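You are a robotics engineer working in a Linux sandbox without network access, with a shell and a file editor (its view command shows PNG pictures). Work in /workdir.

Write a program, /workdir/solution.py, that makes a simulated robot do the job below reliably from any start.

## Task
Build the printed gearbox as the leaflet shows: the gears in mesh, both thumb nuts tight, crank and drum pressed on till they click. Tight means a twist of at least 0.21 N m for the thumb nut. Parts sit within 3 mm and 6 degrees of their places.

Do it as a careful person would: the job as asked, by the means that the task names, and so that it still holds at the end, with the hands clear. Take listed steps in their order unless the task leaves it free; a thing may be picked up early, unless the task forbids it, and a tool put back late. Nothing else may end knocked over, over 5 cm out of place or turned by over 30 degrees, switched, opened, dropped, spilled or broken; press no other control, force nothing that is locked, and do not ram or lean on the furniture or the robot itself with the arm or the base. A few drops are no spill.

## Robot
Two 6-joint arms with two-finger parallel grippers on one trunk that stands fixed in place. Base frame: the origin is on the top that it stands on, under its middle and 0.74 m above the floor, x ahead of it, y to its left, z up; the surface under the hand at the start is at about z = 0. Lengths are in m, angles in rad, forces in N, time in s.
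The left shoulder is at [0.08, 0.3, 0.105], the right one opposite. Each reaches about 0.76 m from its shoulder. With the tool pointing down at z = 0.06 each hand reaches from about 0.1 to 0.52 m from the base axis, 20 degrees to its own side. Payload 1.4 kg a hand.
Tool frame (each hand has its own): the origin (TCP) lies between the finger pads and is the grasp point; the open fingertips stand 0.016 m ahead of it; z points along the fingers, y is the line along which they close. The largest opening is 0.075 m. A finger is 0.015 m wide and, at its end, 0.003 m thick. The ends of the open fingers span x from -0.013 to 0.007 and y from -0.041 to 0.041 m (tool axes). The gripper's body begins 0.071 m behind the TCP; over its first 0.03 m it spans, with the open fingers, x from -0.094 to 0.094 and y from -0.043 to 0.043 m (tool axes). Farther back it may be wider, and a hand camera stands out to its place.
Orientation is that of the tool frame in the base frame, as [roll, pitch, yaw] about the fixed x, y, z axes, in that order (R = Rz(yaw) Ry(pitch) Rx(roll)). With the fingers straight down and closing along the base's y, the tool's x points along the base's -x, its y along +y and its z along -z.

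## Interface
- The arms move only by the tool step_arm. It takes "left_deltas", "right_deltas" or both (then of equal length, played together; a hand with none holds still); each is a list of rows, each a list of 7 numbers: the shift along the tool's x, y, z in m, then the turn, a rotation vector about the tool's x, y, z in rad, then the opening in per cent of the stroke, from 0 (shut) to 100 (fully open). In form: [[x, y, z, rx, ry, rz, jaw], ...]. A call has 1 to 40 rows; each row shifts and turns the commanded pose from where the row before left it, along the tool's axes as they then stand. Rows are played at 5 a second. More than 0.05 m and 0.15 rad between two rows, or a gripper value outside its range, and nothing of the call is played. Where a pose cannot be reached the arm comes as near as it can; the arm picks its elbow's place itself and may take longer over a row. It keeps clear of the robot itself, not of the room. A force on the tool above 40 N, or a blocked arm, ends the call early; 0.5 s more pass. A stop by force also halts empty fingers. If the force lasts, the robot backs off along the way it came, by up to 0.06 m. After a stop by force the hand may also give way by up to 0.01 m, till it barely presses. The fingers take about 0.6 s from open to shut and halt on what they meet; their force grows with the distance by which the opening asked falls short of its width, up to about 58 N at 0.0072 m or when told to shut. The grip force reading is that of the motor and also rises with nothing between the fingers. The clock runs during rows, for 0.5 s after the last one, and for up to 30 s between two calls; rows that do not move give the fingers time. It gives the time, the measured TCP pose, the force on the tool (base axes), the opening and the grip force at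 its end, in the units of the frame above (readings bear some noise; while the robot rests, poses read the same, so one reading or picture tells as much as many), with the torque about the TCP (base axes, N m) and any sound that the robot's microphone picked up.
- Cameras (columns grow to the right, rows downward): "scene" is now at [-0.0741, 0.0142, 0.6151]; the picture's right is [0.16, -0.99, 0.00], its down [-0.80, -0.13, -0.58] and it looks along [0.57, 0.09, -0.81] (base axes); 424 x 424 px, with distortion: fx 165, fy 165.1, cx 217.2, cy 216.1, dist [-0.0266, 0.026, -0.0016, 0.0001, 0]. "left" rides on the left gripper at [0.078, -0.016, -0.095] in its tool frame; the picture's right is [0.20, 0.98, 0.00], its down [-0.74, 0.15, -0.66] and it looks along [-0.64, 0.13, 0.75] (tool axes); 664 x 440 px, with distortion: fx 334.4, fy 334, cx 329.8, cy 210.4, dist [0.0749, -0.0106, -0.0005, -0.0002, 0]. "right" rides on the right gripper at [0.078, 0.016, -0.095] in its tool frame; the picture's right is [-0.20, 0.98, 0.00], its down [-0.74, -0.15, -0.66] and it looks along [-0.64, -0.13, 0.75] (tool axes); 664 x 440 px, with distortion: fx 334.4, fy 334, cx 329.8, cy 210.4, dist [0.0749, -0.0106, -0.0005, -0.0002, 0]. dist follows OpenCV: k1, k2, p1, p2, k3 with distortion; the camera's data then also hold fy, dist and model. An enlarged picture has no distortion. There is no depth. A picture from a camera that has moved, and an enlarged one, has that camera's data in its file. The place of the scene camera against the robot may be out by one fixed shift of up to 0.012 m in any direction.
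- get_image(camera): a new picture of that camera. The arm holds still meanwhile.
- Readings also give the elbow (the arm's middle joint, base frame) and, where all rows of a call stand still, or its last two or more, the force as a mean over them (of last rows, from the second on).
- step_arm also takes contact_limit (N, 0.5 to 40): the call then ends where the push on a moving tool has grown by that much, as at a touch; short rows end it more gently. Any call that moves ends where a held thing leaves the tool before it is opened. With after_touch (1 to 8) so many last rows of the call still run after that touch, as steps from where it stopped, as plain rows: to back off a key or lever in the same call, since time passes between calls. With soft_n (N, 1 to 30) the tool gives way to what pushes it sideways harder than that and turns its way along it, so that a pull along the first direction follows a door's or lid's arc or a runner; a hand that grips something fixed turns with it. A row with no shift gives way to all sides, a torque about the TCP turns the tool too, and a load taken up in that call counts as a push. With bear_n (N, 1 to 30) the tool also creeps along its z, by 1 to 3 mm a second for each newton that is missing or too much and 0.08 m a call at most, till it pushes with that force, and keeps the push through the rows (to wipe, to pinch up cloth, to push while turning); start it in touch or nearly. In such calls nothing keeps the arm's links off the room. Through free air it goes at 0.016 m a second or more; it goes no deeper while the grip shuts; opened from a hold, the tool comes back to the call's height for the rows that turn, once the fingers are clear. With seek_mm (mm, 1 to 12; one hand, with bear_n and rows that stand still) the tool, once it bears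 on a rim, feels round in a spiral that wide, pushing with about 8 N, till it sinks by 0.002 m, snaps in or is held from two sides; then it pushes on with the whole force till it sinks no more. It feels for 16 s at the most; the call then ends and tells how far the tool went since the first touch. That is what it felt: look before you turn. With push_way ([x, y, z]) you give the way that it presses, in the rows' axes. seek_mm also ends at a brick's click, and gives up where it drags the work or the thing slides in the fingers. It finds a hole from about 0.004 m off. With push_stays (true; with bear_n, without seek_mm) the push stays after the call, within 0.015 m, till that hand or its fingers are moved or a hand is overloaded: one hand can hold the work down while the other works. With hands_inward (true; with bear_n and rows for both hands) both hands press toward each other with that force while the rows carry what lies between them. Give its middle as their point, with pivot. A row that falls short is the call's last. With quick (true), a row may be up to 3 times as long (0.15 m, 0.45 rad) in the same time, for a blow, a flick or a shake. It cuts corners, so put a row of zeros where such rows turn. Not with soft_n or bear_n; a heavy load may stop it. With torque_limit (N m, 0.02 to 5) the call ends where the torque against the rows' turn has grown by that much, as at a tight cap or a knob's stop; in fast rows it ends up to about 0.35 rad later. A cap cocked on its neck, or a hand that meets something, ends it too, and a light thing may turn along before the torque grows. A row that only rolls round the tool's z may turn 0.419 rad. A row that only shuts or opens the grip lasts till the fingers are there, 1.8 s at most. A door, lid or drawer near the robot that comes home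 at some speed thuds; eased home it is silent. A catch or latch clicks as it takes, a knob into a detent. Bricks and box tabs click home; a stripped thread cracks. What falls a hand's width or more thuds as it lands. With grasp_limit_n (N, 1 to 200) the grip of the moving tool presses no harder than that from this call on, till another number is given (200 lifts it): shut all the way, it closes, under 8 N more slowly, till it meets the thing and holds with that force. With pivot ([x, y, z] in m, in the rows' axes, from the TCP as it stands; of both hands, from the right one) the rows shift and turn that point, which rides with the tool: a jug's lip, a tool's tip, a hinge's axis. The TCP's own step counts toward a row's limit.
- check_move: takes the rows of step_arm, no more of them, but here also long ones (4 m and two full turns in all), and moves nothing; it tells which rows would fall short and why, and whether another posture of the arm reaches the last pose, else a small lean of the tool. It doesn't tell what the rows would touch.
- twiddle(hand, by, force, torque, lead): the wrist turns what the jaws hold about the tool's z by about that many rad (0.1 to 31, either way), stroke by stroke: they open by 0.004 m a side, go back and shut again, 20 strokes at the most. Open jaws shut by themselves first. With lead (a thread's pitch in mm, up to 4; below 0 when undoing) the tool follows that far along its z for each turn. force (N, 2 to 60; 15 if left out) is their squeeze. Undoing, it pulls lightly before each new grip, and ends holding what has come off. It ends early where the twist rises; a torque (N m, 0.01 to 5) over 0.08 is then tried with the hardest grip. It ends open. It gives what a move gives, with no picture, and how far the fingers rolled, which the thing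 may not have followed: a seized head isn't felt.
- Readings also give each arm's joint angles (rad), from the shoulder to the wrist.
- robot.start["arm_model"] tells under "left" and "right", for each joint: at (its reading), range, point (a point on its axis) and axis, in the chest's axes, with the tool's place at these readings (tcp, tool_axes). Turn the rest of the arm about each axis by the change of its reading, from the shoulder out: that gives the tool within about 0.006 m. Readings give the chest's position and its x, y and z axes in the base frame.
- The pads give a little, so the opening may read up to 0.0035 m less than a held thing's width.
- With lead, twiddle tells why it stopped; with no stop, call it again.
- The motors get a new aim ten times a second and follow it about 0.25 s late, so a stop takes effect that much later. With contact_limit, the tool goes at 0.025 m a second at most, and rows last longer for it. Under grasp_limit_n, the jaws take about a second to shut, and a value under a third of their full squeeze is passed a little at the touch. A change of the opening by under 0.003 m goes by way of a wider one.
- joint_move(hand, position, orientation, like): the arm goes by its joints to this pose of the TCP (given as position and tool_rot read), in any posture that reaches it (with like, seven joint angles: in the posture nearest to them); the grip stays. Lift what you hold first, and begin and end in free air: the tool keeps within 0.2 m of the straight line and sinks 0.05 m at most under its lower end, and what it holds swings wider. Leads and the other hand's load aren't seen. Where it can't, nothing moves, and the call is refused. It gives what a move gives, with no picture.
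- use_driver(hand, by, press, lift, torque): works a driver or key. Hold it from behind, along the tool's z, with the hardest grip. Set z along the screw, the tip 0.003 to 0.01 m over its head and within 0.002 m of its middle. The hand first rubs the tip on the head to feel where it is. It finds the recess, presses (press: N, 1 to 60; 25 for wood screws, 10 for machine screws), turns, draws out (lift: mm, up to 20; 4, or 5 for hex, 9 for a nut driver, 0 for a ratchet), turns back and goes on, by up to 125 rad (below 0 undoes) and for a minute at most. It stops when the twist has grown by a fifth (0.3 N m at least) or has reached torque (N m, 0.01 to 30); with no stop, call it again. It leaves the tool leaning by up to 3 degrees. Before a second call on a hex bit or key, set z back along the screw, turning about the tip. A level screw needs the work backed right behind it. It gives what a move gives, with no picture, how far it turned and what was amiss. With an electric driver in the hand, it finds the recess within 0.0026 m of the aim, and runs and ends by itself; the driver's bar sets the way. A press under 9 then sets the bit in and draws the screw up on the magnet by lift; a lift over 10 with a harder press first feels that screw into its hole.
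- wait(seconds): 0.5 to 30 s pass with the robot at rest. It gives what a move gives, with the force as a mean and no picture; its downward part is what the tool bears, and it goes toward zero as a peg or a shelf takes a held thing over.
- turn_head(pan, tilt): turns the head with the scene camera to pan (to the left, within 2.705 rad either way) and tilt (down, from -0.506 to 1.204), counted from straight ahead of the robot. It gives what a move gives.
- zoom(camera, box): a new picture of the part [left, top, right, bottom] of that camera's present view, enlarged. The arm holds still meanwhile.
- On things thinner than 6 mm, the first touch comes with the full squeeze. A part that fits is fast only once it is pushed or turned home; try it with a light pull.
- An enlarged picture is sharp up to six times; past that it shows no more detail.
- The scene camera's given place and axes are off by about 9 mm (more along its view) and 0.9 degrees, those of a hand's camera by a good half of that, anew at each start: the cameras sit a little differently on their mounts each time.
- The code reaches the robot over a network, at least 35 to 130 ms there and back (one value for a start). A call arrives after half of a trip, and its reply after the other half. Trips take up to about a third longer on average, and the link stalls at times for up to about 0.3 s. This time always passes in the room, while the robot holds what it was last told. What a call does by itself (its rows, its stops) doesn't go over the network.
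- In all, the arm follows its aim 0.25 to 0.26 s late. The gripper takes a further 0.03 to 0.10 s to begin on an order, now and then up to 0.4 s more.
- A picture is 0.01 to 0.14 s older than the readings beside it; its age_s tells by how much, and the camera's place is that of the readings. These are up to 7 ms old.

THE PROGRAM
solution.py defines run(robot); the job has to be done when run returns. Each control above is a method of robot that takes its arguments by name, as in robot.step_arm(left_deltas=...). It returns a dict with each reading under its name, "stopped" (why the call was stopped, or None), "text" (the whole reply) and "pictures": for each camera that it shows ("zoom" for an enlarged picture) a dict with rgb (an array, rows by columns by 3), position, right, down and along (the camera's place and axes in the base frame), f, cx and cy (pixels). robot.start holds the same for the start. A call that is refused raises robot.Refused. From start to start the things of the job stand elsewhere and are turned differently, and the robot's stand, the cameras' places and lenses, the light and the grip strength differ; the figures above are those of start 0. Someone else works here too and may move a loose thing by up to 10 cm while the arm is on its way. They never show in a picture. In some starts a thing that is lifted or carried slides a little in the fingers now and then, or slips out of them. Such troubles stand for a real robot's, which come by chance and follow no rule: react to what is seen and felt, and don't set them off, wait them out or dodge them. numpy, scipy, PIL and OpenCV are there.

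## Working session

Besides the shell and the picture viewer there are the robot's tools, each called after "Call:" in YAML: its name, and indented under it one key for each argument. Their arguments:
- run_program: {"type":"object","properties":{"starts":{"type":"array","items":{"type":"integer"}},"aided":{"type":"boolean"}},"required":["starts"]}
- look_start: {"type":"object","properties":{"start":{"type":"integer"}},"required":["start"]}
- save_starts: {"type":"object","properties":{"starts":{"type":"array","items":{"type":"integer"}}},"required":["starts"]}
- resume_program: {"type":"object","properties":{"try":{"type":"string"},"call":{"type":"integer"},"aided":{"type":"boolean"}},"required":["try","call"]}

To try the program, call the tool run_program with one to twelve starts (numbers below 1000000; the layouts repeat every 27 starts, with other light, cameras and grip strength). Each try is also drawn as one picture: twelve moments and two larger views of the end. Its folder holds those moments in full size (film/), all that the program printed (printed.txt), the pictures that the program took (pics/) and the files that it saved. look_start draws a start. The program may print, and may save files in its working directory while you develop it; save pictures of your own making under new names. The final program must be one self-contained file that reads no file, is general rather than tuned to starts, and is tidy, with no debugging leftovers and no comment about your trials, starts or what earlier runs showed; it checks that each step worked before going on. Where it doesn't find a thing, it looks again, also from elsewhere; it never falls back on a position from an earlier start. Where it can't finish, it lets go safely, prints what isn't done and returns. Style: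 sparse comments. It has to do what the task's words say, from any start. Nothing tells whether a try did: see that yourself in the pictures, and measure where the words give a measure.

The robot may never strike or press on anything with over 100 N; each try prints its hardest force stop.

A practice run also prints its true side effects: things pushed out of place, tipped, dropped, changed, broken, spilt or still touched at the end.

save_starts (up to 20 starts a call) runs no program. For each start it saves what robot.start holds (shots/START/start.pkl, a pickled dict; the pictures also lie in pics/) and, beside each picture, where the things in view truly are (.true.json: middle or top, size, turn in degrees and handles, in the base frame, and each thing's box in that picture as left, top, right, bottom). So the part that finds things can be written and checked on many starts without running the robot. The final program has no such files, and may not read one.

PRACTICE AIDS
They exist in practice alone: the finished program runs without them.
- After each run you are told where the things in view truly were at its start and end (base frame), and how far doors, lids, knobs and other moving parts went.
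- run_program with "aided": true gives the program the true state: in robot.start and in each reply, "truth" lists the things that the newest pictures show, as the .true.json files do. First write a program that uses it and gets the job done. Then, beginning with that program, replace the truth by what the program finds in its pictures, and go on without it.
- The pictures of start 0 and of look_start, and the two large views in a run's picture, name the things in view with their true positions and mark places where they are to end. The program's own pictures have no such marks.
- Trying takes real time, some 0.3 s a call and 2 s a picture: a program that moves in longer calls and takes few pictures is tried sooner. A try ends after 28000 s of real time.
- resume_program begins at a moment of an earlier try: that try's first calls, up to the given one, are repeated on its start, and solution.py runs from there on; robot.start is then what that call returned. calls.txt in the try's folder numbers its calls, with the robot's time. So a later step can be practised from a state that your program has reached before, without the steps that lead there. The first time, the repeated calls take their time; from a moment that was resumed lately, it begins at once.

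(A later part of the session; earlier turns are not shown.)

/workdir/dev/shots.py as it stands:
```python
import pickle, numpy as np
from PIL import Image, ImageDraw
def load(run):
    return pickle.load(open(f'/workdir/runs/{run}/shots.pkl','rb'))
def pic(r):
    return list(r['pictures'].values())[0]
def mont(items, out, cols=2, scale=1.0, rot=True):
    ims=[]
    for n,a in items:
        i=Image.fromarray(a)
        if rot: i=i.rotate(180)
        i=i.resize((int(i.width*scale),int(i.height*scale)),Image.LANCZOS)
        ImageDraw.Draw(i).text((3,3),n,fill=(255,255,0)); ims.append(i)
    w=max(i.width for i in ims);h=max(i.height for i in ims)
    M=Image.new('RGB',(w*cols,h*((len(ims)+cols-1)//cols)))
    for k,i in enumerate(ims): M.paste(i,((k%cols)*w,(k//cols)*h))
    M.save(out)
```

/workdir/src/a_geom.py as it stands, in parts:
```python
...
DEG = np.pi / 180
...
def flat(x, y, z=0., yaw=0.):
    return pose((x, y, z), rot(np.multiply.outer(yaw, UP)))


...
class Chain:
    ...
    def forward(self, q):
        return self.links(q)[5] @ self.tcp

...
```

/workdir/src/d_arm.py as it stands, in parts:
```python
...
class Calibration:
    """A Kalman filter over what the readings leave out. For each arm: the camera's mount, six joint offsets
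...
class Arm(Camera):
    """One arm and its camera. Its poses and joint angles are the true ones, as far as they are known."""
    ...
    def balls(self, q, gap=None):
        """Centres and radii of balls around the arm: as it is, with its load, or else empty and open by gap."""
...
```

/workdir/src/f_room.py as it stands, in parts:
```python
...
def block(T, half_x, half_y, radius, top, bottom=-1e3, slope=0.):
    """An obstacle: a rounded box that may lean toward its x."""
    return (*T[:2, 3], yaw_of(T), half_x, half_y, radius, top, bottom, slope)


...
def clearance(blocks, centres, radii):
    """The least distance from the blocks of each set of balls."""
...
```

```bash
cd /workdir; cat src/f_room.py src/g_motion.py
```

```text
# Upright cylinders around each part: offset along its x, radius, height.
COLUMNS = {'pillar': [(0, 8, 34)], 'long spacer': [(0, 8, 22)], 'short spacer': [(0, 8, 11)], 'thumb nut': [(0, 14, 14)],
           'winding drum': [(0, 20, 18)], 'crank': [(0, 11, 12), (16, 7, 8), (28, 7, 30)],
           'input pinion': [(0, 15, 10), (0, 8, 44.5), (0, 4.8, 56)], 'double gear': [(0, 27.4, 10), (0, 15, 22)],
           'output gear': [(0, 27.4, 10), (0, 8, 22.2), (0, 4.8, 34)]}


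def block(T, half_x, half_y, radius, top, bottom=-1e3, slope=0.):
    """An obstacle: a rounded box that may lean toward its x."""
    return (*T[:2, 3], yaw_of(T), half_x, half_y, radius, top, bottom, slope)


MAST = [block(flat(20, 0), 0, 0, 22, 700), block(flat(20, 0), 0, 0, 48, 15)]
FOOT_PLATES = [block(flat(60, y), 36, 100, 0, 10) for y in (-300, 300)]


def blocks_of(kind, T, margin=0.):
    if kind == 'base':
        return [block(T, 125, 45, margin, 12)] + [block(T @ flat(*SPOTS[k]), 0, 0, 4 + margin, TOPS[k]) for k in SPOTS]
    if kind == 'cover':
        return [block(T, 118, 28, margin, T[2, 3] + 8)]
    if lean_of(T) > 20 * DEG:
        return [block(pose(middle_of(kind, T)), 0, 0, SHAPES[kind].radius + margin, apply(T, SHAPES[kind].vertices)[:, 2].max())]
    return [block(T @ flat(x, 0), 0, 0, r + margin, T[2, 3] + top) for x, r, top in COLUMNS[kind]]


def clearance(blocks, centres, radii):
    """The least distance from the blocks of each set of balls."""
    blocks, flock = np.array(blocks, np.float32), centres.reshape(-1, 3)
    low, high = flock.min(0), flock.max(0)
    apart = np.linalg.norm(blocks[:, :2] - np.clip(blocks[:, :2], low[:2], high[:2]), axis=1) - blocks[:, 3:6].sum(1)
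    x, y, yaw, half_x, half_y, radius, top, bottom, slope = blocks[(apart < 90) & (blocks[:, 6] > low[2] - 90)].T
    X, Y, Z = np.moveaxis(centres.astype(np.float32), -1, 0)[..., None]
    u, v = (X - x) * np.cos(yaw) + (Y - y) * np.sin(yaw) - slope * Z, (Y - y) * np.cos(yaw) - (X - x) * np.sin(yaw)
    side = np.hypot(np.maximum(np.abs(u) - half_x, 0), np.maximum(np.abs(v) - half_y, 0)) - radius
    above = np.maximum(Z - top, bottom - Z)
    distance = np.where((side > 0) & (above > 0), np.hypot(side, above), np.maximum(side, above))
    return (distance.min(-1, initial=90) - radii).min(-1)


def edge_line(along, out):
    """The line out = a + b * along that most of the points lie on, and which of them do."""
    slopes = np.linspace(-.2, .2, 81)
    offsets = out - slopes[:, None] * along
    votes = (np.abs(offsets[:, :, None] - offsets[:, None]) < 4).sum(2) - 20 * np.abs(slopes)[:, None]
    k, i = np.unravel_index(votes.argmax(), votes.shape)
    on = np.abs(offsets[k] - offsets[k, i]) < 7
    return np.median(offsets[k, on]), slopes[k], on


class Room:
    """The table as the scene camera shows it, the walls, and the leaflet that leans at the back."""
    CELL, CORNER = 4., np.array([-160., -520.])

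    def __init__(self, views):
        xs, ys = (self.CORNER[k] + self.CELL * np.arange(n) for k, n in enumerate((280, 340)))
        grid = np.stack([*np.meshgrid(xs, ys, indexing='ij'), np.zeros((len(xs), len(ys)))], -1)
        bare, self.seen = np.zeros((2, *grid.shape[:2]), bool)
        for view in sorted(views, key=lambda v: v.f):
            P = view.pixel(grid)
            bare = np.where(view.usable(P), sample(view.colour('table'), P) > .5, bare)
            self.seen |= view.usable(P)
        bare = cv2.morphologyEx(bare.astype(np.uint8), cv2.MORPH_OPEN, np.ones((3, 3)))
        labels = cv2.connectedComponents(bare, connectivity=4)[1]
        sizes = np.bincount(labels.ravel(), bare.ravel())
        self.bare = (sizes > .15 * sizes.max())[labels]
        self.space = cv2.distanceTransform(self.bare.astype(np.uint8), cv2.DIST_L2, 3) * self.CELL

        rows = (xs > 100) & self.bare.any(1)
        a, b, _ = edge_line(xs[rows], np.where(self.bare, ys, -1e3).max(1)[rows] + self.CELL / 2)
        self.walls = [block(flat(0, a, 0, np.arctan(b)) @ flat(0, 500), 2e3, 500, 5, 2e3)]
        columns = (ys > -330) & (ys < a + b * 500 - 15) & self.bare.any(0)
        ys, depth = ys[columns], np.where(self.bare.T, xs, -1e3).max(1)[columns] + self.CELL / 2
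        far = depth > np.percentile(depth, 92) - 40
        a, b, _ = edge_line(ys[far], depth[far])
        self.walls.append(block(flat(a, 0, 0, -np.arctan(b)) @ flat(500, 0), 500, 2e3, 5, 2e3))
        near = depth < a + b * ys - 40
        if near.sum() > 25:
            a, b, on = edge_line(ys[near], depth[near])
            foot = max(np.split(ys[near][on], np.nonzero(np.diff(ys[near][on]) > 80)[0] + 1), key=len)
            self.walls.append(block(flat(a, 0, 0, -np.arctan(b)) @ flat(100, foot[0] + 215), 100, 225, 5, 280, slope=.42))

    def allowed(self, points):
        """Which of the points lie where a part could."""
        inside = clearance(self.walls, points[:, None] * (1, 1, 0), 0) > 0 if len(points) else True
        return inside & (points[:, 0] > -110) & (points[:, 1] > -380) & (np.hypot(points[:, 0] - 20, points[:, 1]) > 45)


# For each part: its width where it is gripped, and the height of the fingertips above its bottom.
GRASPS = {'long spacer': (16, 8), 'short spacer': (16, 2), 'pillar': (16, 17), 'input pinion': (16, 26), 'output gear': (16, 12.5),
          'double gear': (28.3, 12.5), 'thumb nut': (28, 4.5), 'winding drum': (40, 1.5), 'crank': (22, 2), 'cover': (56, 1.5)}
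GRASP_YAWS = {'double gear': np.arange(9, 360, 36), 'crank': [0, 150, 165, 180, 195, 210], 'cover': [0, 180]}
YAWS = np.arange(0, 360, 12) * DEG
TILTS = np.array([0, 8, 16, 24, 32, -10, -20, -30]) * DEG
PAD = np.array([1., 0., 9.])
SALUTE, TUCK = np.array([[0, -35, 85, 62, 90, 0], [0, -15, 100, 80, 90, 0]]) * DEG
HIGH = 74.


class Trouble(Exception):
    """A step that has to be tried afresh."""


class Part:
    def __init__(self, kind, T):
        self.kind, self.T = kind, T


def grasps(kind, tilt):
    """Poses of the tool in the part's frame."""
    R = tool_down(np.array(GRASP_YAWS[kind])[:, None] * DEG if kind in GRASP_YAWS else YAWS[:, None], tilt)
    return pose(UP * (GRASPS[kind][1] + 7 * np.cos(tilt) + 6 * abs(np.sin(tilt))) - R @ PAD, R)


class Mover:
    """Knows where things are, and moves one arm at a time among them."""

    def __init__(self, robot):
        self.robot, self.calibration = robot, Calibration()
        self.head = Head(robot, self.calibration)
        self.arms = [Arm(robot, hand, self.calibration) for hand in ('left', 'right')]
        self.room, self.loose, self.built = None, [], []

    @property
    def base(self):
        return self.calibration.base

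    def obstacles(self, arm, without=None):
        other = self.arms[arm is self.arms[0]]
        centres, radii = other.balls(SALUTE * (0, 1, 1, 1, 1, 1), 75)
        blocks = [block(pose(c), 0, 0, r + 5, c[2] + r, c[2] - r) for c, r in zip(centres, radii) if r > 20]
        blocks += [block(flat(*other.chain.foot), 0, 0, 60, 150), *MAST, *FOOT_PLATES, *self.room.walls, *blocks_of('base', self.base)]
        for part in self.built:
            blocks += blocks_of(part.kind, self.base @ part.T) * (part is not without)
        for part in self.loose:
            blocks += blocks_of(part.kind, part.T, 2) * (part is not without)
        return blocks

    @staticmethod
    def leeway(arm, q, blocks, gap=None):
        centres, radii = arm.balls(q, gap)
        return np.minimum(clearance(blocks, centres, radii), (centres[..., 2] - radii)[..., radii > 10].min(-1) - 12)

    def costs(self, arm, ways, blocks, gap):
        """How awkward each way (a few poses of the tool) is; infinite where it cannot be gone."""
        q = arm.chain.solve(ways)
        margin, cost = arm.margin(q).min(1), np.full(len(q), np.inf)
        ok = margin > .025
        if ok.any():
            leeway = self.leeway(arm, q[ok], blocks, gap).min(1)
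            cost[ok] = np.where(leeway > .5, 8 * np.exp(-np.abs(leeway) / 3) + np.exp(-np.abs(leeway) / 15), np.inf)
            cost[ok] += 3 * np.exp(-margin[ok] / .06) + .08 * q[ok, 0, 5] ** 2 + 2 * (q[ok, 0, 4] - np.pi / 2) ** 2
        return cost

    def view_of_base(self, arm, poses):
        """The share of the base's outline that the hand's camera has before it."""
        outline = apply(self.base, box(np.linspace(-125, 125, 7), (-45, 0, 45), [12]))
        cameras = poses @ arm.eye
        X = (outline - cameras[..., None, :3, 3]) @ cameras[..., :3, :3]
        return ((np.abs(X[..., 0]) < .9 * X[..., 2]) & (X[..., 1] > -.58 * X[..., 2]) & (X[..., 1] < .25 * X[..., 2])).mean(-1)

    @staticmethod
    def lowest(arm, q):
        centres, radii = arm.balls(q)
        return (centres[..., 2] - radii).min(-1)

    def rise(self, arm, q, blocks):
        """Joint angles from q up to where the hand passes over everything on the table."""
        T, lack = arm.chain.forward(q), HIGH - self.lowest(arm, q)
        if lack < 1:
            return q[None]
        out, best = np.r_[unit(T[:2, 3] - arm.chain.foot), 0], (-np.inf, q[None])
        for tilt, back in ((0, 0), (8, 0), (16, 0), (0, 30), (8, 30), (25, 10), (16, 50), (-10, 0), (0, -30), (-15, -30)):
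            top = pose(T[:3, 3] + lack * UP - back * out, rot(np.cross(out, UP) * tilt * DEG) @ T[:3, :3])
            if arm.margin(arm.chain.solve(top)) > 0:
                path = arm.chain.solve(between(T, shifted(top, UP * (HIGH - self.lowest(arm, arm.chain.solve(top)))), 6))
                if arm.margin(path[1:]).min() > .02:
                    leeway = self.leeway(arm, path, blocks)
                    if leeway.min() > min(leeway[0] - .5, 12):
                        return path
                    best = max(best, (leeway[1:].min(), path), key=lambda b: b[0])
        return best[1]

    def travel(self, arm, goal, without=None):
        """Takes the hand over everything to a pose or to joint angles; the other arm makes way first."""
        other = self.arms[arm is self.arms[0]]
        if goal is not SALUTE and np.abs(other.q - SALUTE).max() > .25:
            self.travel(other, SALUTE)
        blocks = self.obstacles(arm, without)
        up, down = (self.rise(arm, q, blocks) for q in (arm.q, arm.chain.solve(goal) if goal.ndim == 2 else goal))
        a, b = up[-1], down[-1]
        tucked = [np.r_[q[0], TUCK[1:5], q[5]] for q in (a, b)]
        best = -np.inf, None
        for stops in ([], tucked[:1], tucked[1:], tucked, [TUCK], [tucked[0], TUCK, tucked[1]]):
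            stops = [a, *stops, b]
            path = np.vstack([np.linspace(p, q, 14) for p, q in zip(stops, stops[1:])])
            leeway = np.minimum(self.leeway(arm, path, blocks), 2 * (self.lowest(arm, path) - min(HIGH, *self.lowest(arm, path[[0, -1]])) + 15))
            best = max(best, (leeway.min(), stops), key=lambda b: b[0])
            if leeway.min() > min(leeway[0] - 2, leeway[-1] - 2, 15):
                break
        log('  travel', arm.name, 'stops', len(best[1]), 'leeway', float(best[0]), 'rise', len(up), len(down))  #DEV
        if best[0] < -3:
            raise Trouble('there is no free way')
        arm.follow(np.vstack([up[1:-1], best[1], down[::-1][1:]]))

    def may_go(self, arm, poses):
        """Whether the robot's own body allows these poses."""
        way = [arm.chain.forward(q - arm.error(q)) for q in arm.chain.solve(np.array(poses))]
        try:
            text = self.robot.check_move(**{arm.name + '_deltas': arm.rows(way)[0]})['text']
        except self.robot.Refused:
            return True
        log('  check', text[:300] if 'every row' not in text else 'ok')  #DEV
        return 'would meet' not in text
```

```bash
cd /workdir; cat src/h_job.py; cat build.py; cat dev/z_dev.py; cat dev/x7.py; cat dev/lib.py; cat dev/sn.py
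```

```text
# The leaflet's order: the part, its pin or post, and the height of its seat.
STEPS = [('long spacer', 'D', 12), ('short spacer', 'C', 12), ('input pinion', 'A', 12), ('double gear', 'B', 12),
         ('double gear', 'C', 23), ('short spacer', 'B', 34), ('output gear', 'D', 34), *[('pillar', post, 12) for post in POSTS],
         ('cover', None, 46), ('thumb nut', 'threaded 1', 54), ('thumb nut', 'threaded 2', 54), ('crank', 'A', 56), ('winding drum', 'D', 56)]
TILES = [(300, 130), (60, 130), (540, 130), (300, -190), (300, 450), (60, -190), (60, 450), (540, -190), (540, 450)]


def entry_height(kind, spot):
    """Where the bottom of a part first meets what it goes on."""
    return 68 if kind in ('cover', 'crank', 'winding drum') else TOPS[spot]


def shade(kind):
    """A rough solid of a part that only hides what lies behind it."""
    if kind == 'cover':
        return SHAPES[kind].solids
    return [(rod(r + .7, 0, top + .5, x=x, n=14), COLOUR[kind], None) for x, r, top in COLUMNS[kind]]


class Job(Mover):
    def scan(self):
        views = [self.head.look()] + [self.head.look((*tile, 0), 215) for tile in TILES]
        for arm in self.arms:
            centres, radii = arm.balls(arm.q, 75)
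            for view in views:
                view.hide_balls(centres, radii * .9 + 3)
        return views

    def begin(self):
        for arm in self.arms:
            arm.follow([TUCK, SALUTE])
        views = self.scan()
        self.room = Room(views)
        for view in views[1:]:
            fit = find_base(view, self.room.allowed)
            if fit:
                break
        else:
            raise Trouble('the base is not to be seen')
        self.calibration.set_base(fit.T)
        self.head.learn(view, fit, True)
        log('base from afar', pz(self.base), truth('base'))  #DEV
        for arm in self.arms[::-1]:
            self.calibrate(arm)
        for view in views:
            view.camera = self.head.camera
        self.room = Room(views)
        self.take_stock(views[1:])

    def take_stock(self, views):
        clear_of_base = lambda X: (np.abs(apply(inv(self.base), X)[:, :2]) > (125, 45)).any(1)
        sights = distinct([s for view in views for s in find_parts(view, GRASPS, lambda X: self.room.allowed(X) & clear_of_base(X))])
        self.loose = []
        for quality, kind, T in sights:
            wanted = sum(step[0] == kind for step in STEPS) - sum(part.kind == kind for part in self.built + self.loose)
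            if wanted > 0:
                self.loose.append(Part(kind, T))
                log('  stock', kind, quality, pz(T), truth(kind, middle_of(kind, T)))  #DEV

    def calibrate(self, arm):
        """Looks at the base from a few poses, the first of them well clear of everything."""
        for height, along, roll in ((175, 0, 0), (125, -50, .9), (115, 50, -.9)):
            poses = np.array([pose(apply(self.base, (along + u, v, height)), tool_down(yaw, tilt))
                              for u in (-40, 0, 40) for v in (-110, -55, 0, 55, 110) for yaw in YAWS for tilt in (0, .25, .5)])
            blocks = self.obstacles(arm)
            q = arm.chain.solve(poses)
            poses, q = poses[arm.margin(q) > .12], q[arm.margin(q) > .12]
            cost = np.exp((min(height - 100, 50) - self.leeway(arm, q, blocks)) / 10) * .3 - 2 * self.view_of_base(arm, poses)
            cost += (q[:, 5] - roll) ** 2 + 1.5 * (1 + poses[:, 2, 2]) + np.linalg.norm(poses[:, :3, 3] - apply(self.base, (along, 0, height)), axis=1) / 150
            self.travel(arm, poses[cost.argmin()])
            view = arm.look()
            if height == 175:
                arm.find_fingers(view)
            self.sight_base(arm, view)

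    def sight_base(self, arm, view):
        """The base's pose as this view shows it."""
        shape = Shape(SHAPES['base'].solids + [(apply(part.T, v), *rest) for part in self.built for v, *rest in shade(part.kind)], LABELS)
        for part in self.loose:
            view.hide([v for v, *_ in shade(part.kind)], part.T, 4)
        self.calibration.loosen_base(.05, .15)
        for attempt in range(2):
            sigma = 1.5 * arm.doubt(self.base, True) + (.3, .3, .3, 1, 1, 1)
            reach = float(np.clip(2 * sigma[3:].max() * view.f / 170, 7, 70))
            starts = [self.base @ flat(u, 0) for u in ((0, 14, -14, 28, -28) if reach > 20 else (0,))]
            fit = max((Fit(view, shape, self.base, sigma, reach, start) for start in starts), key=lambda fit: fit.count * min(fit.support, .4))
            log('  base', arm.name, 'sigma', sigma, 'share', fit.share, 'support', fit.support, 'n', int(fit.count), 'miss', twist(inv(self.base) @ fit.T) / np.repeat([DEG, 1], 3))  #DEV
            snap('base', view, fit)  #DEV
            if fit.share > .55 and fit.support > .22 and fit.count > 40:
                return arm.learn(view, fit, True)
            self.calibration.loosen_base(3, 10)
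        raise Trouble('the base is not where it was')

    def seat_poses(self, kind, spot, height):
        spins = np.array([0, np.pi]) if kind == 'cover' else YAWS
        return self.base @ flat(*SPOTS.get(spot, (0, 0)), height, spins)

    def pick_ways(self, kind, T, tilt):
        G = T @ grasps(kind, tilt)
        top = SHAPES[kind].vertices[:, 2].max() - GRASPS[kind][1]
        return np.stack([G @ flat(0, 0, -back) for back in (0, top / 2 + 4, top + 22)], 1)

    def pick_costs(self, arm, part, tilt):
        ways = self.pick_ways(part.kind, part.T, tilt)
        return ways, self.costs(arm, ways, self.obstacles(arm, part), min(GRASPS[part.kind][0] + 18, 75))

    def place_costs(self, arm, grasp, kind, spot, height):
        seats = self.seat_poses(kind, spot, height)
        lift = entry_height(kind, spot) - height + 11
        ways = np.stack([shifted(seats @ grasp, UP * k * lift) for k in (0, .5, 1)], 1)
        cost = self.costs(arm, ways, self.obstacles(arm), GRASPS[kind][0] + 8) + 2 * (1 - self.view_of_base(arm, ways[:, 2])) ** 2
        return seats, ways, cost

    def plans(self, kind, spot, height):
        """The ways to bring a part of this kind to its seat, best first."""
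        found = []
        for arm in self.arms:
            for tilt in TILTS:
                place = self.place_costs(arm, grasps(kind, tilt)[0], kind, spot, height)[2].min()
                for part in self.loose:
                    if part.kind == kind and np.isfinite(place):
                        ways, costs = self.pick_costs(arm, part, tilt)
                        found.append((costs.min() + place + 5 * tilt ** 2, arm, part, tilt, ways[costs.argmin()]))
        return sorted([plan for plan in found if np.isfinite(plan[0])], key=lambda plan: plan[0])

    def sight_part(self, arm, part):
        kind = part.kind
        view = arm.look(middle_of(kind, part.T), SHAPES[kind].radius + 28)
        turns = np.array([-12, 0, 12] if kind in TURNS else [0]) * DEG
        score, T = glimpse(view, kind, part.T @ flat(0, 0, 0, turns), 22)
        fit = locate(view, kind, T, (1.2, 1.2, 10, 5, 5, 2.5), 4)
        snap(kind, view, fit)  #DEV
        log('  sight', kind, 'score', float(score), 'share', fit.share, 'moved', fit.T[:3, 3] - part.T[:3, 3], pz(fit.T))  #DEV
        if score < .35 or fit.share < .55:
            raise Trouble(f'the {kind} is not where it was')
        part.T = upright(arm.learn(view, fit))
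        log('  at', pz(part.T), truth(kind, middle_of(kind, part.T)))  #DEV

    def pick(self, arm, part, tilt, way):
        width = GRASPS[part.kind][0]
        arm.opening = min(width + 18, 75)
        self.travel(arm, way[-1])
        self.sight_part(arm, part)
        ways, costs = self.pick_costs(arm, part, tilt)
        costs += 2 * np.linalg.norm(ways[:, 0, :3, 0] - arm.T[:3, 0], axis=1)
        if not np.isfinite(costs.min()):
            raise Trouble(f'the {part.kind} is out of reach')
        grasp, near, hover = ways[costs.argmin()]
        arm.line(hover @ flat(0, 0, 12), speed=15)
        arm.line(near, grasp, speed=10)
        arm.settle(grasp, PAD)
        log('  grasp miss', apply(inv(grasp), apply(arm.T, PAD)) - PAD)  #DEV
        arm.grip(0)
        log('  gap', float(arm.gap), 'of', width)  #DEV
        if not width - 5 < arm.gap < width + 3:
            arm.grip(min(width + 18, 75))
            arm.line(hover, speed=15)
            raise Trouble(f'the fingers missed the {part.kind}')
        self.loose.remove(part)
        H = inv(arm.T) @ part.T
        arm.held = Part(part.kind, shifted(H, (0, -apply(H, UP * GRASPS[part.kind][1])[1], 0)))
        arm.line(shifted(arm.T, UP * 4), hover, speed=15)

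    def sight_held(self, arm):
        part = arm.held
        T = arm.T @ part.T
        view = arm.look(middle_of(part.kind, T), SHAPES[part.kind].radius + 10)
        fit = locate(view, part.kind, arm.T @ part.T, (2, 2, 8, 2, 2, 2), 3)
        snap('held', view, fit)  #DEV
        log('  held', part.kind, 'share', fit.share, 'n', int(fit.count), 'support', fit.support, 'moved', twist(inv(T) @ fit.T) / np.repeat([DEG, 1], 3), 'sd', np.sqrt(np.diag(fit.cover)) / np.repeat([DEG, 1], 3), truth(part.kind, middle_of(part.kind, fit.T)))  #DEV
        if fit.share < .4:
            raise Trouble(f'the {part.kind} is not well held')
        part.T = inv(arm.T) @ fit.T

    def place(self, arm, kind, spot, height):
        seats, ways, costs = self.place_costs(arm, inv(arm.held.T), kind, spot, height)
        seat, lift = inv(self.base) @ seats[costs.argmin()], entry_height(kind, spot) - height
        self.travel(arm, ways[costs.argmin(), 2])
        for attempt in range(3):
            self.sight_held(arm)
            view = arm.look()
            view.hide(SHAPES[kind].hulls, arm.T @ arm.held.T, 4)
            goal = self.sight_base(arm, view) @ seat @ inv(arm.held.T)
            tip = arm.held.T[:3, 3]
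            arm.line(shifted(goal, UP * (lift + 6)), speed=10)
            log('  first', apply(arm.T, tip) - apply(goal, tip))  #DEV
            arm.line(shifted(goal, UP * (lift + 2.5)), speed=10)
            arm.settle(shifted(goal, UP * (lift + 2.5)), tip, .7, 3)
            log('  over', apply(arm.T, tip) - apply(goal, tip))  #DEV
            if self.lower(arm, goal, lift, tip):
                break
            arm.line(shifted(goal, UP * (lift + 10)), speed=10, free=False)
        else:
            raise Trouble(f'the {kind} does not go on')
        arm.grip(GRASPS[kind][0] + 8)
        self.built.append(Part(kind, seat))
        arm.line(shifted(goal, UP * (lift + 10)), speed=15, free=False)
        view = arm.look()
        T = self.sight_base(arm, view) @ seat
        fit = locate(view, kind, T, (1, 1, 10, 1, 1, 5), 4)
        snap('seated', view, fit)  #DEV
        log('  seated', kind, 'share', fit.share, 'off', twist(inv(T) @ fit.T) / np.repeat([DEG, 1], 3), truth(kind, middle_of(kind, T)))  #DEV

    def lower(self, arm, goal, lift, tip):
        for level in [*np.linspace(lift - 7, 0, int(max(lift - 7, 0) / 16) + 2)[:-1], -1.5]:
            arm.line(shifted(goal, UP * level), speed=6, free=False)
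            miss = apply(arm.T, tip) - apply(goal, tip)
            log('  lower', float(level), miss, 'F', arm.force)  #DEV
            if miss[2] > max(level, 0) + 3:
                return False
        return True

    def fit(self, kind, spot, height):
        for cost, arm, part, tilt, way in self.plans(kind, spot, height):
            log('STEP', kind, spot, arm.name, 'cost', float(cost), 'tilt', tilt / DEG, pz(part.T))  #DEV
            self.pick(arm, part, tilt, way)
            return self.place(arm, kind, spot, height)
        raise Trouble(f'no {kind} is in reach')
"""build.py [final | dev/file.py ...] -> solution.py"""
import sys, glob, re
src = ''.join(open(f).read() for f in sorted(glob.glob('/workdir/src/[a-y]_*.py')))
if sys.argv[1:] == ['final']:
    src = ''.join(l for l in src.splitlines(True) if not l.rstrip().endswith('#DEV'))
else:
    src += '\n\n' + open('/workdir/dev/z_dev.py').read() + ''.join('\n\n' + open(f).read() for f in sys.argv[1:])
open('/workdir/solution.py', 'w').write(src)
compile(src, 'solution.py', 'exec')
print(src.count('\n'), 'lines')
import time, pickle, os, sys, traceback
np.set_printoptions(precision=1, suppress=True, linewidth=220)
LOG = open('log.txt', 'w')
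DEV = dict(t=0., calls=0, pics=0, truth=[], start=time.time())
def log(*a):
    print('[%d %.0fs]' % (DEV['calls'], DEV['t']), *['%.2f' % x if isinstance(x, (float, np.floating)) else x for x in a], file=LOG, flush=True)
def keep(name, obj):
    os.makedirs('keep', exist_ok=True)
    pickle.dump(obj, open('keep/%03d_%s.pkl' % (DEV['calls'], name), 'wb'))
def pz(T):
    return '(%.1f %.1f %.1f yaw %.1f lean %.1f)' % (*T[:3, 3], yaw_of(T) / DEG, lean_of(T) / DEG)
def show(view, fits, scale=1, crop=None, gamma=.7):
    im = cv2.resize((255*(view.rgb/255.)**gamma).astype(np.uint8), None, fx=scale, fy=scale, interpolation=cv2.INTER_CUBIC)
    b = cv2.resize(view.blind, im.shape[1::-1]) > 0; im[b] = im[b] * .7 + np.array([50, 0, 0])
    for f in fits:
        if not hasattr(f, 'X'): continue
        P = view.project(apply(f.M, f.X)) if hasattr(f, 'M') else view.pixel(apply(f.T, f.X))
        for p, m, w, c in zip(P, f.miss, f.weight, f.colour):
            col = (255, 0, 0) if abs(m) > 1.2 or w < .2 else (0, 255, 255) if c >= 0 else (255, 255, 0)
            x, y = np.round((p + .5) * scale - .5).astype(int); im[max(y,0):max(y + 2, 0), max(x,0):max(x + 2, 0)] = col
    return im
def snap(name, view, *fits):
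    os.makedirs('snap', exist_ok=True)
    cv2.imwrite('snap/%03d_%s.jpg' % (DEV['calls'], name.replace(' ', '_')), show(view, [f for f in fits if f is not None])[..., ::-1], [1, 90])
class Spy:
    def __init__(s, robot):
        s.robot, s.start, s.Refused = robot, robot.start, robot.Refused
        DEV['truth'] = robot.start.get('truth', [])
    def __getattr__(s, name):
        def call(**kw):
            r = getattr(s.robot, name)(**kw)
            DEV['calls'] += 1; DEV['t'] = r.get('t', DEV['t']); DEV['reply'] = r
            if r.get('truth'): DEV['truth'] = r['truth']
            if r.get('pictures'):
                os.makedirs('raw', exist_ok=True)
                p = dict(list(r['pictures'].values())[0]); p['rgb'] = cv2.imencode('.png', p['rgb'])[1]
                pickle.dump({**r, 'pictures': p}, open('raw/%03d.pkl' % DEV['calls'], 'wb'))
            extra = [l for l in r['text'].split('\n') if l and not l.startswith(('t:', 'left_', 'right_', 'chest', 'head', 'left joints allow', 'right joints allow'))]
            if name not in ('zoom', 'check_move') and (extra or r.get('stopped')):
                log('   <', name, {k: v for k, v in kw.items() if 'deltas' not in k}, r.get('stopped'), ' / '.join(extra)[:600])
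            return r
        return call
def truth(kind, near=None):
    name = {'base': 'gearbox base', 'cover': 'gearbox cover'}.get(kind, kind)
    c = [t for t in DEV['truth'] if t['name'] == name]
    if not c: return 'no truth'
    t = min(c, key=lambda t: 0 if near is None else np.linalg.norm(np.array(t['centre']) * 1e3 - near))
    d = np.array(t['centre']) * 1e3
    return 'truth %s%s yaw %s tilt %s' % (d, '' if near is None else ' err %s' % (near - d), t.get('yaw'), t.get('tilt'))
def run(robot):
    job = Job(Spy(robot))
    try:
        job.begin()
        for step in STEPS[:12]:
            job.fit(*step)
            keep('state', (job.calibration.x, job.calibration.cover, [(p.kind, p.T) for p in job.loose], [(p.kind, p.T) for p in job.built], job.room.walls))
    except Exception:
        log(traceback.format_exc())
    keep('moves', DEV['moves'])
    log('real', time.time() - DEV['start'])
import os, glob
os.environ['OMP_NUM_THREADS']='1'; os.environ['OPENBLAS_NUM_THREADS']='1'
for _f in sorted(glob.glob('/workdir/src/[a-y]_*.py')): exec(compile(open(_f).read(), _f, 'exec'))
from shots import load, pic, mont
import pickle, time, sys
np.set_printoptions(precision=2, suppress=True, linewidth=200)
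RUNS=['007_start1','007_start6','007_start8','008_start3','008_start12','008_start13','008_start16']
def show(view, fits, scale=1, crop=None, gamma=.7):
    im = cv2.resize((255*(view.rgb/255.)**gamma).astype(np.uint8), None, fx=scale, fy=scale, interpolation=cv2.INTER_CUBIC)
    b = cv2.resize(view.blind, im.shape[1::-1]) > 0; im[b] = im[b] * .7 + np.array([50, 0, 0])
    allp=[]
    for f in fits:
        if not hasattr(f, 'X'): continue
        P = view.pixel(apply(f.T, f.X)); allp.append(P)
        for p, m, w, c in zip(P, f.miss, f.weight, f.colour):
            col = (255, 0, 0) if abs(m) > 1.2 or w < .2 else (0, 255, 255) if c >= 0 else (255, 255, 0)
            x, y = np.round((p + .5) * scale - .5).astype(int); im[max(y,0):y + 2, max(x,0):x + 2] = col
    if crop and allp:
        P = np.vstack(allp) * scale; c = (P.min(0) + P.max(0)) / 2
        im = cv2.getRectSubPix(im, (crop, crop), (float(int(c[0])), float(int(c[1]))))
    return im
def undist(p):
    if 'dist' not in p: return p
    K=np.array([[p['f'],0,p['cx']],[0,p['fy'],p['cy']],[0,0,1]]);K2=K.copy();K2[1,1]=p['f']
    q={k:v for k,v in p.items() if k!='dist'}; q['rgb']=cv2.undistort(p['rgb'],K,np.array(p['dist'],float),None,K2); return q
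def raw(run, n):
    r = pickle.load(open(f'/workdir/runs/{run}/raw/{n:03d}.pkl', 'rb')); p = r['pictures']; p['rgb'] = cv2.imdecode(p['rgb'], 1); r['pictures'] = {'zoom': p}; return r
"""sn.py run cols scale pattern..."""
import sys,glob,cv2
sys.path.insert(0,'/workdir/dev')
from shots import mont
run=glob.glob('/workdir/runs/'+sys.argv[1])[0]; fs=[f for p in sys.argv[4:] for f in sorted(glob.glob(f'{run}/snap/{p}.jpg'))]
mont([(f.split('/')[-1][:-4],cv2.imread(f)[...,::-1].copy()) for f in fs],'/workdir/pics/a.png',int(sys.argv[2]),float(sys.argv[3])); print(len(fs))
```

View /workdir/start0/pics/000_scene.png

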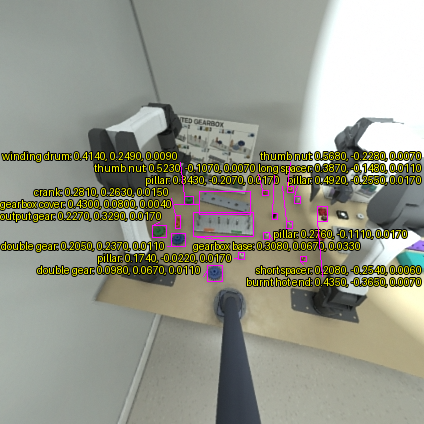

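```bash
cd /workdir; cat /tmp/t.py; ls runs; ls runs/018*/ runs/018*/keep; cat dev/x9.py; nproc; free -g
```

```text
import sys; sys.path.insert(0,'/workdir/dev')
from lib import *
import re,collections
D=pickle.load(open(glob.glob('/workdir/runs/018_start1/keep/*D.pkl')[0],'rb'))
class R: start=pickle.load(open('/workdir/shots/1/start.pkl','rb'))
a=Arm(R,'left',Calibration())
print(collections.Counter(re.sub(r'[-\d.]+','#',t)[:150] for q,t in D).most_common(6))
for which,blocks in (('turret',[block(flat(60,300),0,0,50,150)]),('mast',MAST)):
    L=[]
    for i,(q,t) in enumerate(D):
        if (i%3>0)!=(which=='turret'): continue
        C,Rr=a.balls(q,75); n=len(C)-19 if which=='turret' else len(C)
        d=[clearance(blocks,C[k:k+1],Rr[k:k+1]) for k in range(n)]; k=int(np.argmin(d))
        L.append((d[k],'every' in t,k,C[k,2],q[2]/DEG))
    L.sort(); print(which,' '.join(('%d'%d+('' if ok else 'X')+('(%d z%d e%d)'%(k,z,e) if (ok and d<0) or (not ok and d>5) else '')) for d,ok,k,z,e in L if -15<d<40 or (not ok and d>0) or (ok and d<0)))
print(len(hand_balls(75,(0,0,0))))
001_start0
003_start0
005_start0
006_start0
007_start1
007_start6
007_start8
008_start12
008_start13
008_start16
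008_start3
009_start7
010_start1
010_start8
011_start0
011_start1
011_start13
011_start16
011_start2
011_start3
011_start4
011_start5
012_start0
013_start0
014_start0
015_start0
016_start0
017_start0
017_start4
018_start1
runs/018_start1/:
calls.txt
film
film.png
keep
log.txt
pics
printed.txt
solution.py

runs/018_start1/keep:
263_D.pkl
def run(robot):
    robot = Spy(robot); cal = Calibration(); arms = [Arm(robot, h, cal) for h in ('left', 'right')]; D = []
    for a in arms: a.follow([TUCK, SALUTE])
    a = arms[0]; a.follow([TUCK]); rng = np.random.default_rng(int(robot.start['left_position'][0] * 1e4))
    while len(D) < 260:
        centre, r = ((60, 300), rng.uniform(60, 230)) if len(D) % 3 else ((20, 0), rng.uniform(50, 170))
        b = rng.uniform(-2.4, 1) if len(D) % 3 else rng.uniform(-.8, 1.7)
        T = pose((centre[0] + r * np.cos(b), centre[1] + r * np.sin(b), rng.uniform(20, 130)), tool_down(rng.uniform(-4, 4), rng.choice(TILTS)))
        q = a.chain.solve(T)
        if a.margin(q) < .02: continue
        try: text = robot.check_move(left_deltas=a.rows([T])[0])['text']
        except robot.Refused as e: text = 'refused ' + str(e)
        D.append((q, text))
    keep('D', D)
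2
               total        used        free      shared  buff/cache   available
Mem:               3           0           3           0           0           3
Swap:              0           0           0
```

```bash
cd /workdir; cat > /tmp/t2.py <<'E'
import sys; sys.path.insert(0,'/workdir/dev')
from lib import *
import re,collections
D=pickle.load(open(glob.glob('/workdir/runs/018_start1/keep/*D.pkl')[0],'rb'))
class R: start=pickle.load(open('/workdir/shots/1/start.pkl','rb'))
a=Arm(R,'left',Calibration())
for k,v in collections.Counter(re.sub(r'[-\d.]+','#',t)[:260] for q,t in D).most_common(8): print(v,k)
print(a.chain.points, a.chain.limits/DEG)
rows=[]
for i,(q,t) in enumerate(D):
    C,Rr=a.balls(q,75); n=len(C)-19
    dt=clearance([block(flat(60,300),0,0,50,150)],C[:n],Rr[:n])
    dm=clearance([block(flat(20,0),0,0,22,700)],C,Rr)
    # hand vs upper arm
    U,RU=C[n:n+6],Rr[n:n+6]
    du=(np.linalg.norm(C[:n,None]-U[None],axis=2)-Rr[:n,None]-RU[None]).min()
    rows.append((dt,dm,du,'ok' if 'every' in t else ('meet' if 'meet' in t else 'other'),i%3,np.round(q/DEG), np.round(a.chain.forward(q)[:3,3])))
for r in sorted(rows,key=lambda r:r[0]):
    if (r[3]!='ok' and r[0]>15) or (r[3]=='ok' and r[0]<35): print('%4d %4d %4d'%r[:3],*r[3:])
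E
python3 /tmp/t2.py
```

```text
126 every row is in reach
47 left hand would fall short: row # (row #: the arm would meet the robot's body; short by # m and # rad; no clear posture reaches the last pose from here; it does with the tool turned by [#, #, #] rad about the base axes)
46 left hand would fall short: row # (row #: the arm would meet the robot's body; short by # m and # rad; no clear posture reaches the last pose from here)
16 left hand would fall short: row # (row #: joint # at its end (# is at the shoulder); short by # m and # rad; another posture of the arm reaches the last pose)
13 left hand would fall short: row # (row #: the arm would meet the robot's body; short by # m and # rad; another posture of the arm reaches the last pose)
9 left hand would fall short: row # (row #: joint # at its end (# is at the shoulder); short by # m and # rad; no clear posture reaches the last pose from here; it does with the tool turned by [#, #, #] rad about the base axes)
2 left hand would fall short: row # (row #: joint #, # at its end (# is at the shoulder); short by # m and # rad; another posture of the arm reaches the last pose)
1 left hand would fall short: row # (row #: joint #, # at its end (# is at the shoulder); short by # m and # rad; no clear posture reaches the last pose from here)
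[[ 59.9  300.    64.2 ]
 [ 79.9  300.   105.1 ]
 [ 79.88 299.95 369.17]
 [324.89 300.03 429.17]
 [364.42 300.03 355.17]
 [324.85 300.02 319.87]] [[-148.    173.  ]
 [ -88.    118.  ]
 [  22.92  175.  ]
 [ -88.     88.  ]
 [   2.    178.  ]
 [-118.    118.  ]]
  -8   46    5 ok 1 [ 16. -43. 136.  64.  96.  13.] [200. 266. 109.]
   8   46   13 ok 2 [  0. -19. 132.  59.  88. -12.] [233. 303.  71.]
   9   46   27 ok 2 [ 41. -35. 134.  58.  96.  13.] [197. 190. 105.]
  11   46   32 ok 1 [ 81. -34. 139.  72.  80. 107.] [ 16. 140.  90.]
  14   46   23 ok 2 [ 23. -36. 127.  84. 105.  73.] [170. 256. 129.]
  17   43   43 meet 2 [114. -25. 143.  62.  90. -56.] [ 41. 168.  42.]
  18   46   34 meet 1 [-101.  -16.  145.   67.   64.   58.] [146. 415.  59.]
  18   46    0 meet 1 [ 70.  -1. 130.  80.  85.   9.] [ 70. 210.  72.]
  19   46   59 ok 2 [-43. -44. 152.  45. 108.  31.] [160. 433.  47.]
  21  -31   -7 ok 1 [ 95.  -7. 129.  77.  95. -13.] [ 73. 191.  76.]
  24   46   34 ok 2 [ 15. -16. 137.  51.  91.  10.] [232. 251.  41.]
  25   14   26 ok 1 [111. -13. 129.  79. 102. -37.] [ 78. 175.  94.]
  26   46   35 ok 2 [  48.  -30.  129.   81.   90. -103.] [192. 217. 115.]
  26   28   44 ok 2 [ 90. -32. 133.  71.  76. -59.] [ 57. 154.  96.]
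  26   46   25 ok 2 [ -4.  -8. 131.  56.  90.   0.] [237. 311.  41.]
  26   46   63 ok 1 [ 58. -39. 149.  41. 105.  25.] [179. 158.  52.]
  27   -7   53 meet 1 [ 95.  -4. 145.  57.  66.  51.] [-47. 201.  22.]
  29   46   49 ok 1 [-11. -28. 138.  69. 100. -99.] [202. 401.  80.]
  29   46   42 other 0 [119. -28. 131.  78.  90. -97.] [ 24. 146. 103.]
  29   14   46 other 1 [ 104.  -22.  141.   66.   75. -110.] [ 20. 151.  37.]
  29   46   49 ok 2 [  7. -34. 140.  52. 101.  27.] [237. 293.  74.]
  30   46   23 ok 1 [ 60.  -7. 134.  69. 101. -33.] [167. 225.  54.]
  30   46   20 ok 1 [ 53.  -0. 129.  61.  90.   3.] [155. 169.  33.]
  31   46   39 ok 1 [-56. -29. 127.  83.  90.  79.] [171. 385. 124.]
  31   46   45 other 2 [126. -28. 131.  76.  82. -82.] [-12. 169.  95.]
  31   46   31 ok 1 [-32. -11. 135.  66.  86.  24.] [184. 342.  49.]
  32   46   59 ok 2 [ 25. -24. 145.  61. 122.  94.] [215. 284.  34.]
  32   46    7 ok 2 [ 20. -31. 127.  77.  91.   8.] [173. 256. 123.]
  33   46   63 meet 2 [ 54. -24. 146.  57.  98.  81.] [131. 167.  23.]
  33   46   25 other 1 [143.  -5. 126.  85. 107. -31.] [ 17. 180. 105.]
  34   46   24 other 2 [126. -11. 124.  84. 100. -29.] [ 35. 179. 110.]
  35   44   69 meet 0 [ 67. -29. 146.  35.  74. -27.] [120.  91.  48.]
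  43   46   62 meet 1 [153. -18. 142.  59.  99. -71.] [-39. 172.  39.]
  44   24   42 other 1 [ 82.  -8. 131.  75.  66.  50.] [-19. 160.  91.]
  44   17   45 other 2 [113.  -8. 120.  85.  82.  24.] [-25. 204. 116.]
  45   46   53 meet 1 [144. -22. 129.  79. 113. 103.] [-55. 185.  94.]
  50   46   73 meet 2 [134. -17. 143.  56. 100. -77.] [  1. 139.  30.]
  52  -56   64 meet 2 [ 98.  11. 105.  82. 100. -28.] [ 77.  88. 100.]
  52   13  106 other 2 [118.  -8. 117.  70.  90. -77.] [ -9.  81. 100.]
  52   19   58 meet 0 [114.  -6. 123.  77. 105. -47.] [ 63. 126.  98.]
  52  -28  138 other 0 [ 91.   0. 116.  64. 100. -90.] [128.  32.  85.]
  52  -32  105 meet 0 [114.  11. 104.  79. 104. -45.] [ 32.  58. 103.]
  52  -45  118 meet 0 [ 95.  -0. 112.  63.  84. -49.] [54. 37. 90.]
  52  -38  201 meet 0 [ 94.  21.  99.  61. 100. -82.] [109. -51.  50.]
  52   46   55 meet 1 [143.  18. 116.  73. 104. -26.] [-49. 145.  43.]
  52   46   87 meet 2 [124. -15. 141.  54.  82. -90.] [-25. 135.  21.]
  52  -32  131 meet 0 [107.   8. 104.  77. 108. -64.] [ 71.  30. 118.]
  52    5   39 meet 2 [115.   8. 122.  68.  98. -23.] [ 25. 128.  41.]
  52   21   62 other 0 [111. -23. 124.  79. 100. -90.] [ 68. 116. 129.]
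  52  -44  152 other 0 [  95.    3.  126.   46.  109. -104.] [131.   2.  46.]
  52  -15  100 meet 0 [ 81.  17. 110.  63.  87.  17.] [77. 51. 29.]
  52  -11   79 meet 0 [81. 41. 83. 86. 88.  4.] [91. 30. 32.]
  52   -3   67 other 1 [105. -20. 126.  76.  74. -97.] [ 11. 127.  98.]
  52  -53  182 other 0 [  97.   10.  104.   60.  109. -108.] [111. -58. 107.]
  52  -51   41 meet 0 [100.  13. 120.  67.  88.   5.] [ 21. 128.  30.]
  52   46   82 other 1 [126. -16. 117.  79.  90. -79.] [-17. 120. 129.]
  52  -40  169 meet 0 [101.  22.  84.  80. 109. -72.] [ 85. -47. 128.]
  52   45   71 meet 2 [124.  23. 106.  71.  89.   2.] [-69. 114.  31.]
  52  -29  182 other 0 [104.  22.  90.  73. 120. -79.] [ 95. -59. 117.]
  52  -48  121 other 0 [ 99.  -1. 129.  55.  74. -99.] [18. 63. 22.]
  52   37   81 meet 0 [ 61. -13. 147.  51.  60.  81.] [ 31. 106.  41.]
  52    3   72 meet 2 [110.  -8. 129.  59.  90.  31.] [-25. 132.  50.]
  52  -10  186 other 0 [  82.   19.  102.   62.   74. -103.] [106. -39.  31.]
  52  -29   67 other 0 [  98.  -15.  123.   78.   75. -111.] [ 30. 109.  97.]
  52   18   89 other 0 [126.  -9. 127.  68. 109. -74.] [25. 90. 91.]
  52  -17  125 other 0 [  79.    1.  110.   74.   75. -108.] [108.  36.  90.]
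  52   46   80 meet 2 [142. -16. 141.  55.  90. -78.] [-49. 160.  26.]
  52  -29  124 meet 0 [ 91.   5. 119.  66. 121. 109.] [105.  47.  46.]
  52   46   83 meet 1 [137.  -8. 135.  60. 109. -70.] [ -6. 114.  52.]
  52  -34   86 meet 0 [113.  18. 100.  79. 101. -31.] [17. 57. 85.]
  52  -25  110 meet 1 [ 91.  -9. 128.  57.  75. -75.] [54. 72. 56.]
  52  -49  174 meet 0 [ 95.  25.  96.  70. 120. 113.] [ 78. -44.  30.]
  52    4  109 other 0 [ 85.  -9. 123.  64. 100. -97.] [153.  69.  89.]
  52   15   74 other 0 [112. -16. 121.  78. 100. -73.] [ 58. 110. 124.]
  52  -13   95 meet 0 [119.  12. 115.  74. 112. -44.] [40. 81. 71.]
  52  -17  103 meet 2 [112.  -0. 106.  80.  98. -50.] [ 28.  78. 130.]
  52  -23  103 meet 0 [ 89.   5. 124.  59.  84.  38.] [18. 96. 33.]
  52  -38  160 other 0 [106.   6. 121.  52. 120. -93.] [99. -9. 72.]
  52  -25  173 meet 0 [ 90.  25.  94.  66.  98. -57.] [119. -30.  46.]
  52   46   60 meet 1 [153.   9. 132.  62. 110. -40.] [-34. 158.  23.]
  52   46  112 meet 2 [149. -10. 138.  48. 122.  82.] [-98. 145.  25.]
  52  -49  166 meet 0 [ 99.  16. 112.  56.  99. -66.] [79.  4. 27.]
  52   46   56 meet 1 [125.  -6. 135.  59.  97. -44.] [  9. 140.  32.]
  52   36  112 other 2 [118.  22. 108.  75.  73.  33.] [-107.  143.   52.]
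  52   -1   37 meet 1 [109.  -3. 118.  74.  88.   9.] [ -7. 143.  88.]
  52  -10  123 meet 0 [125.  -0. 139.  43. 120. -86.] [36. 52. 29.]
  52  -37  128 meet 0 [ 93.  -3. 123.  59.  98.  87.] [27. 53. 51.]
  52  -12   54 other 2 [107.   4. 117.  85.  75.  29.] [-43. 182. 105.]
  52  -25  107 meet 0 [111.   3. 117.  72. 118. -65.] [ 90.  61. 104.]
```

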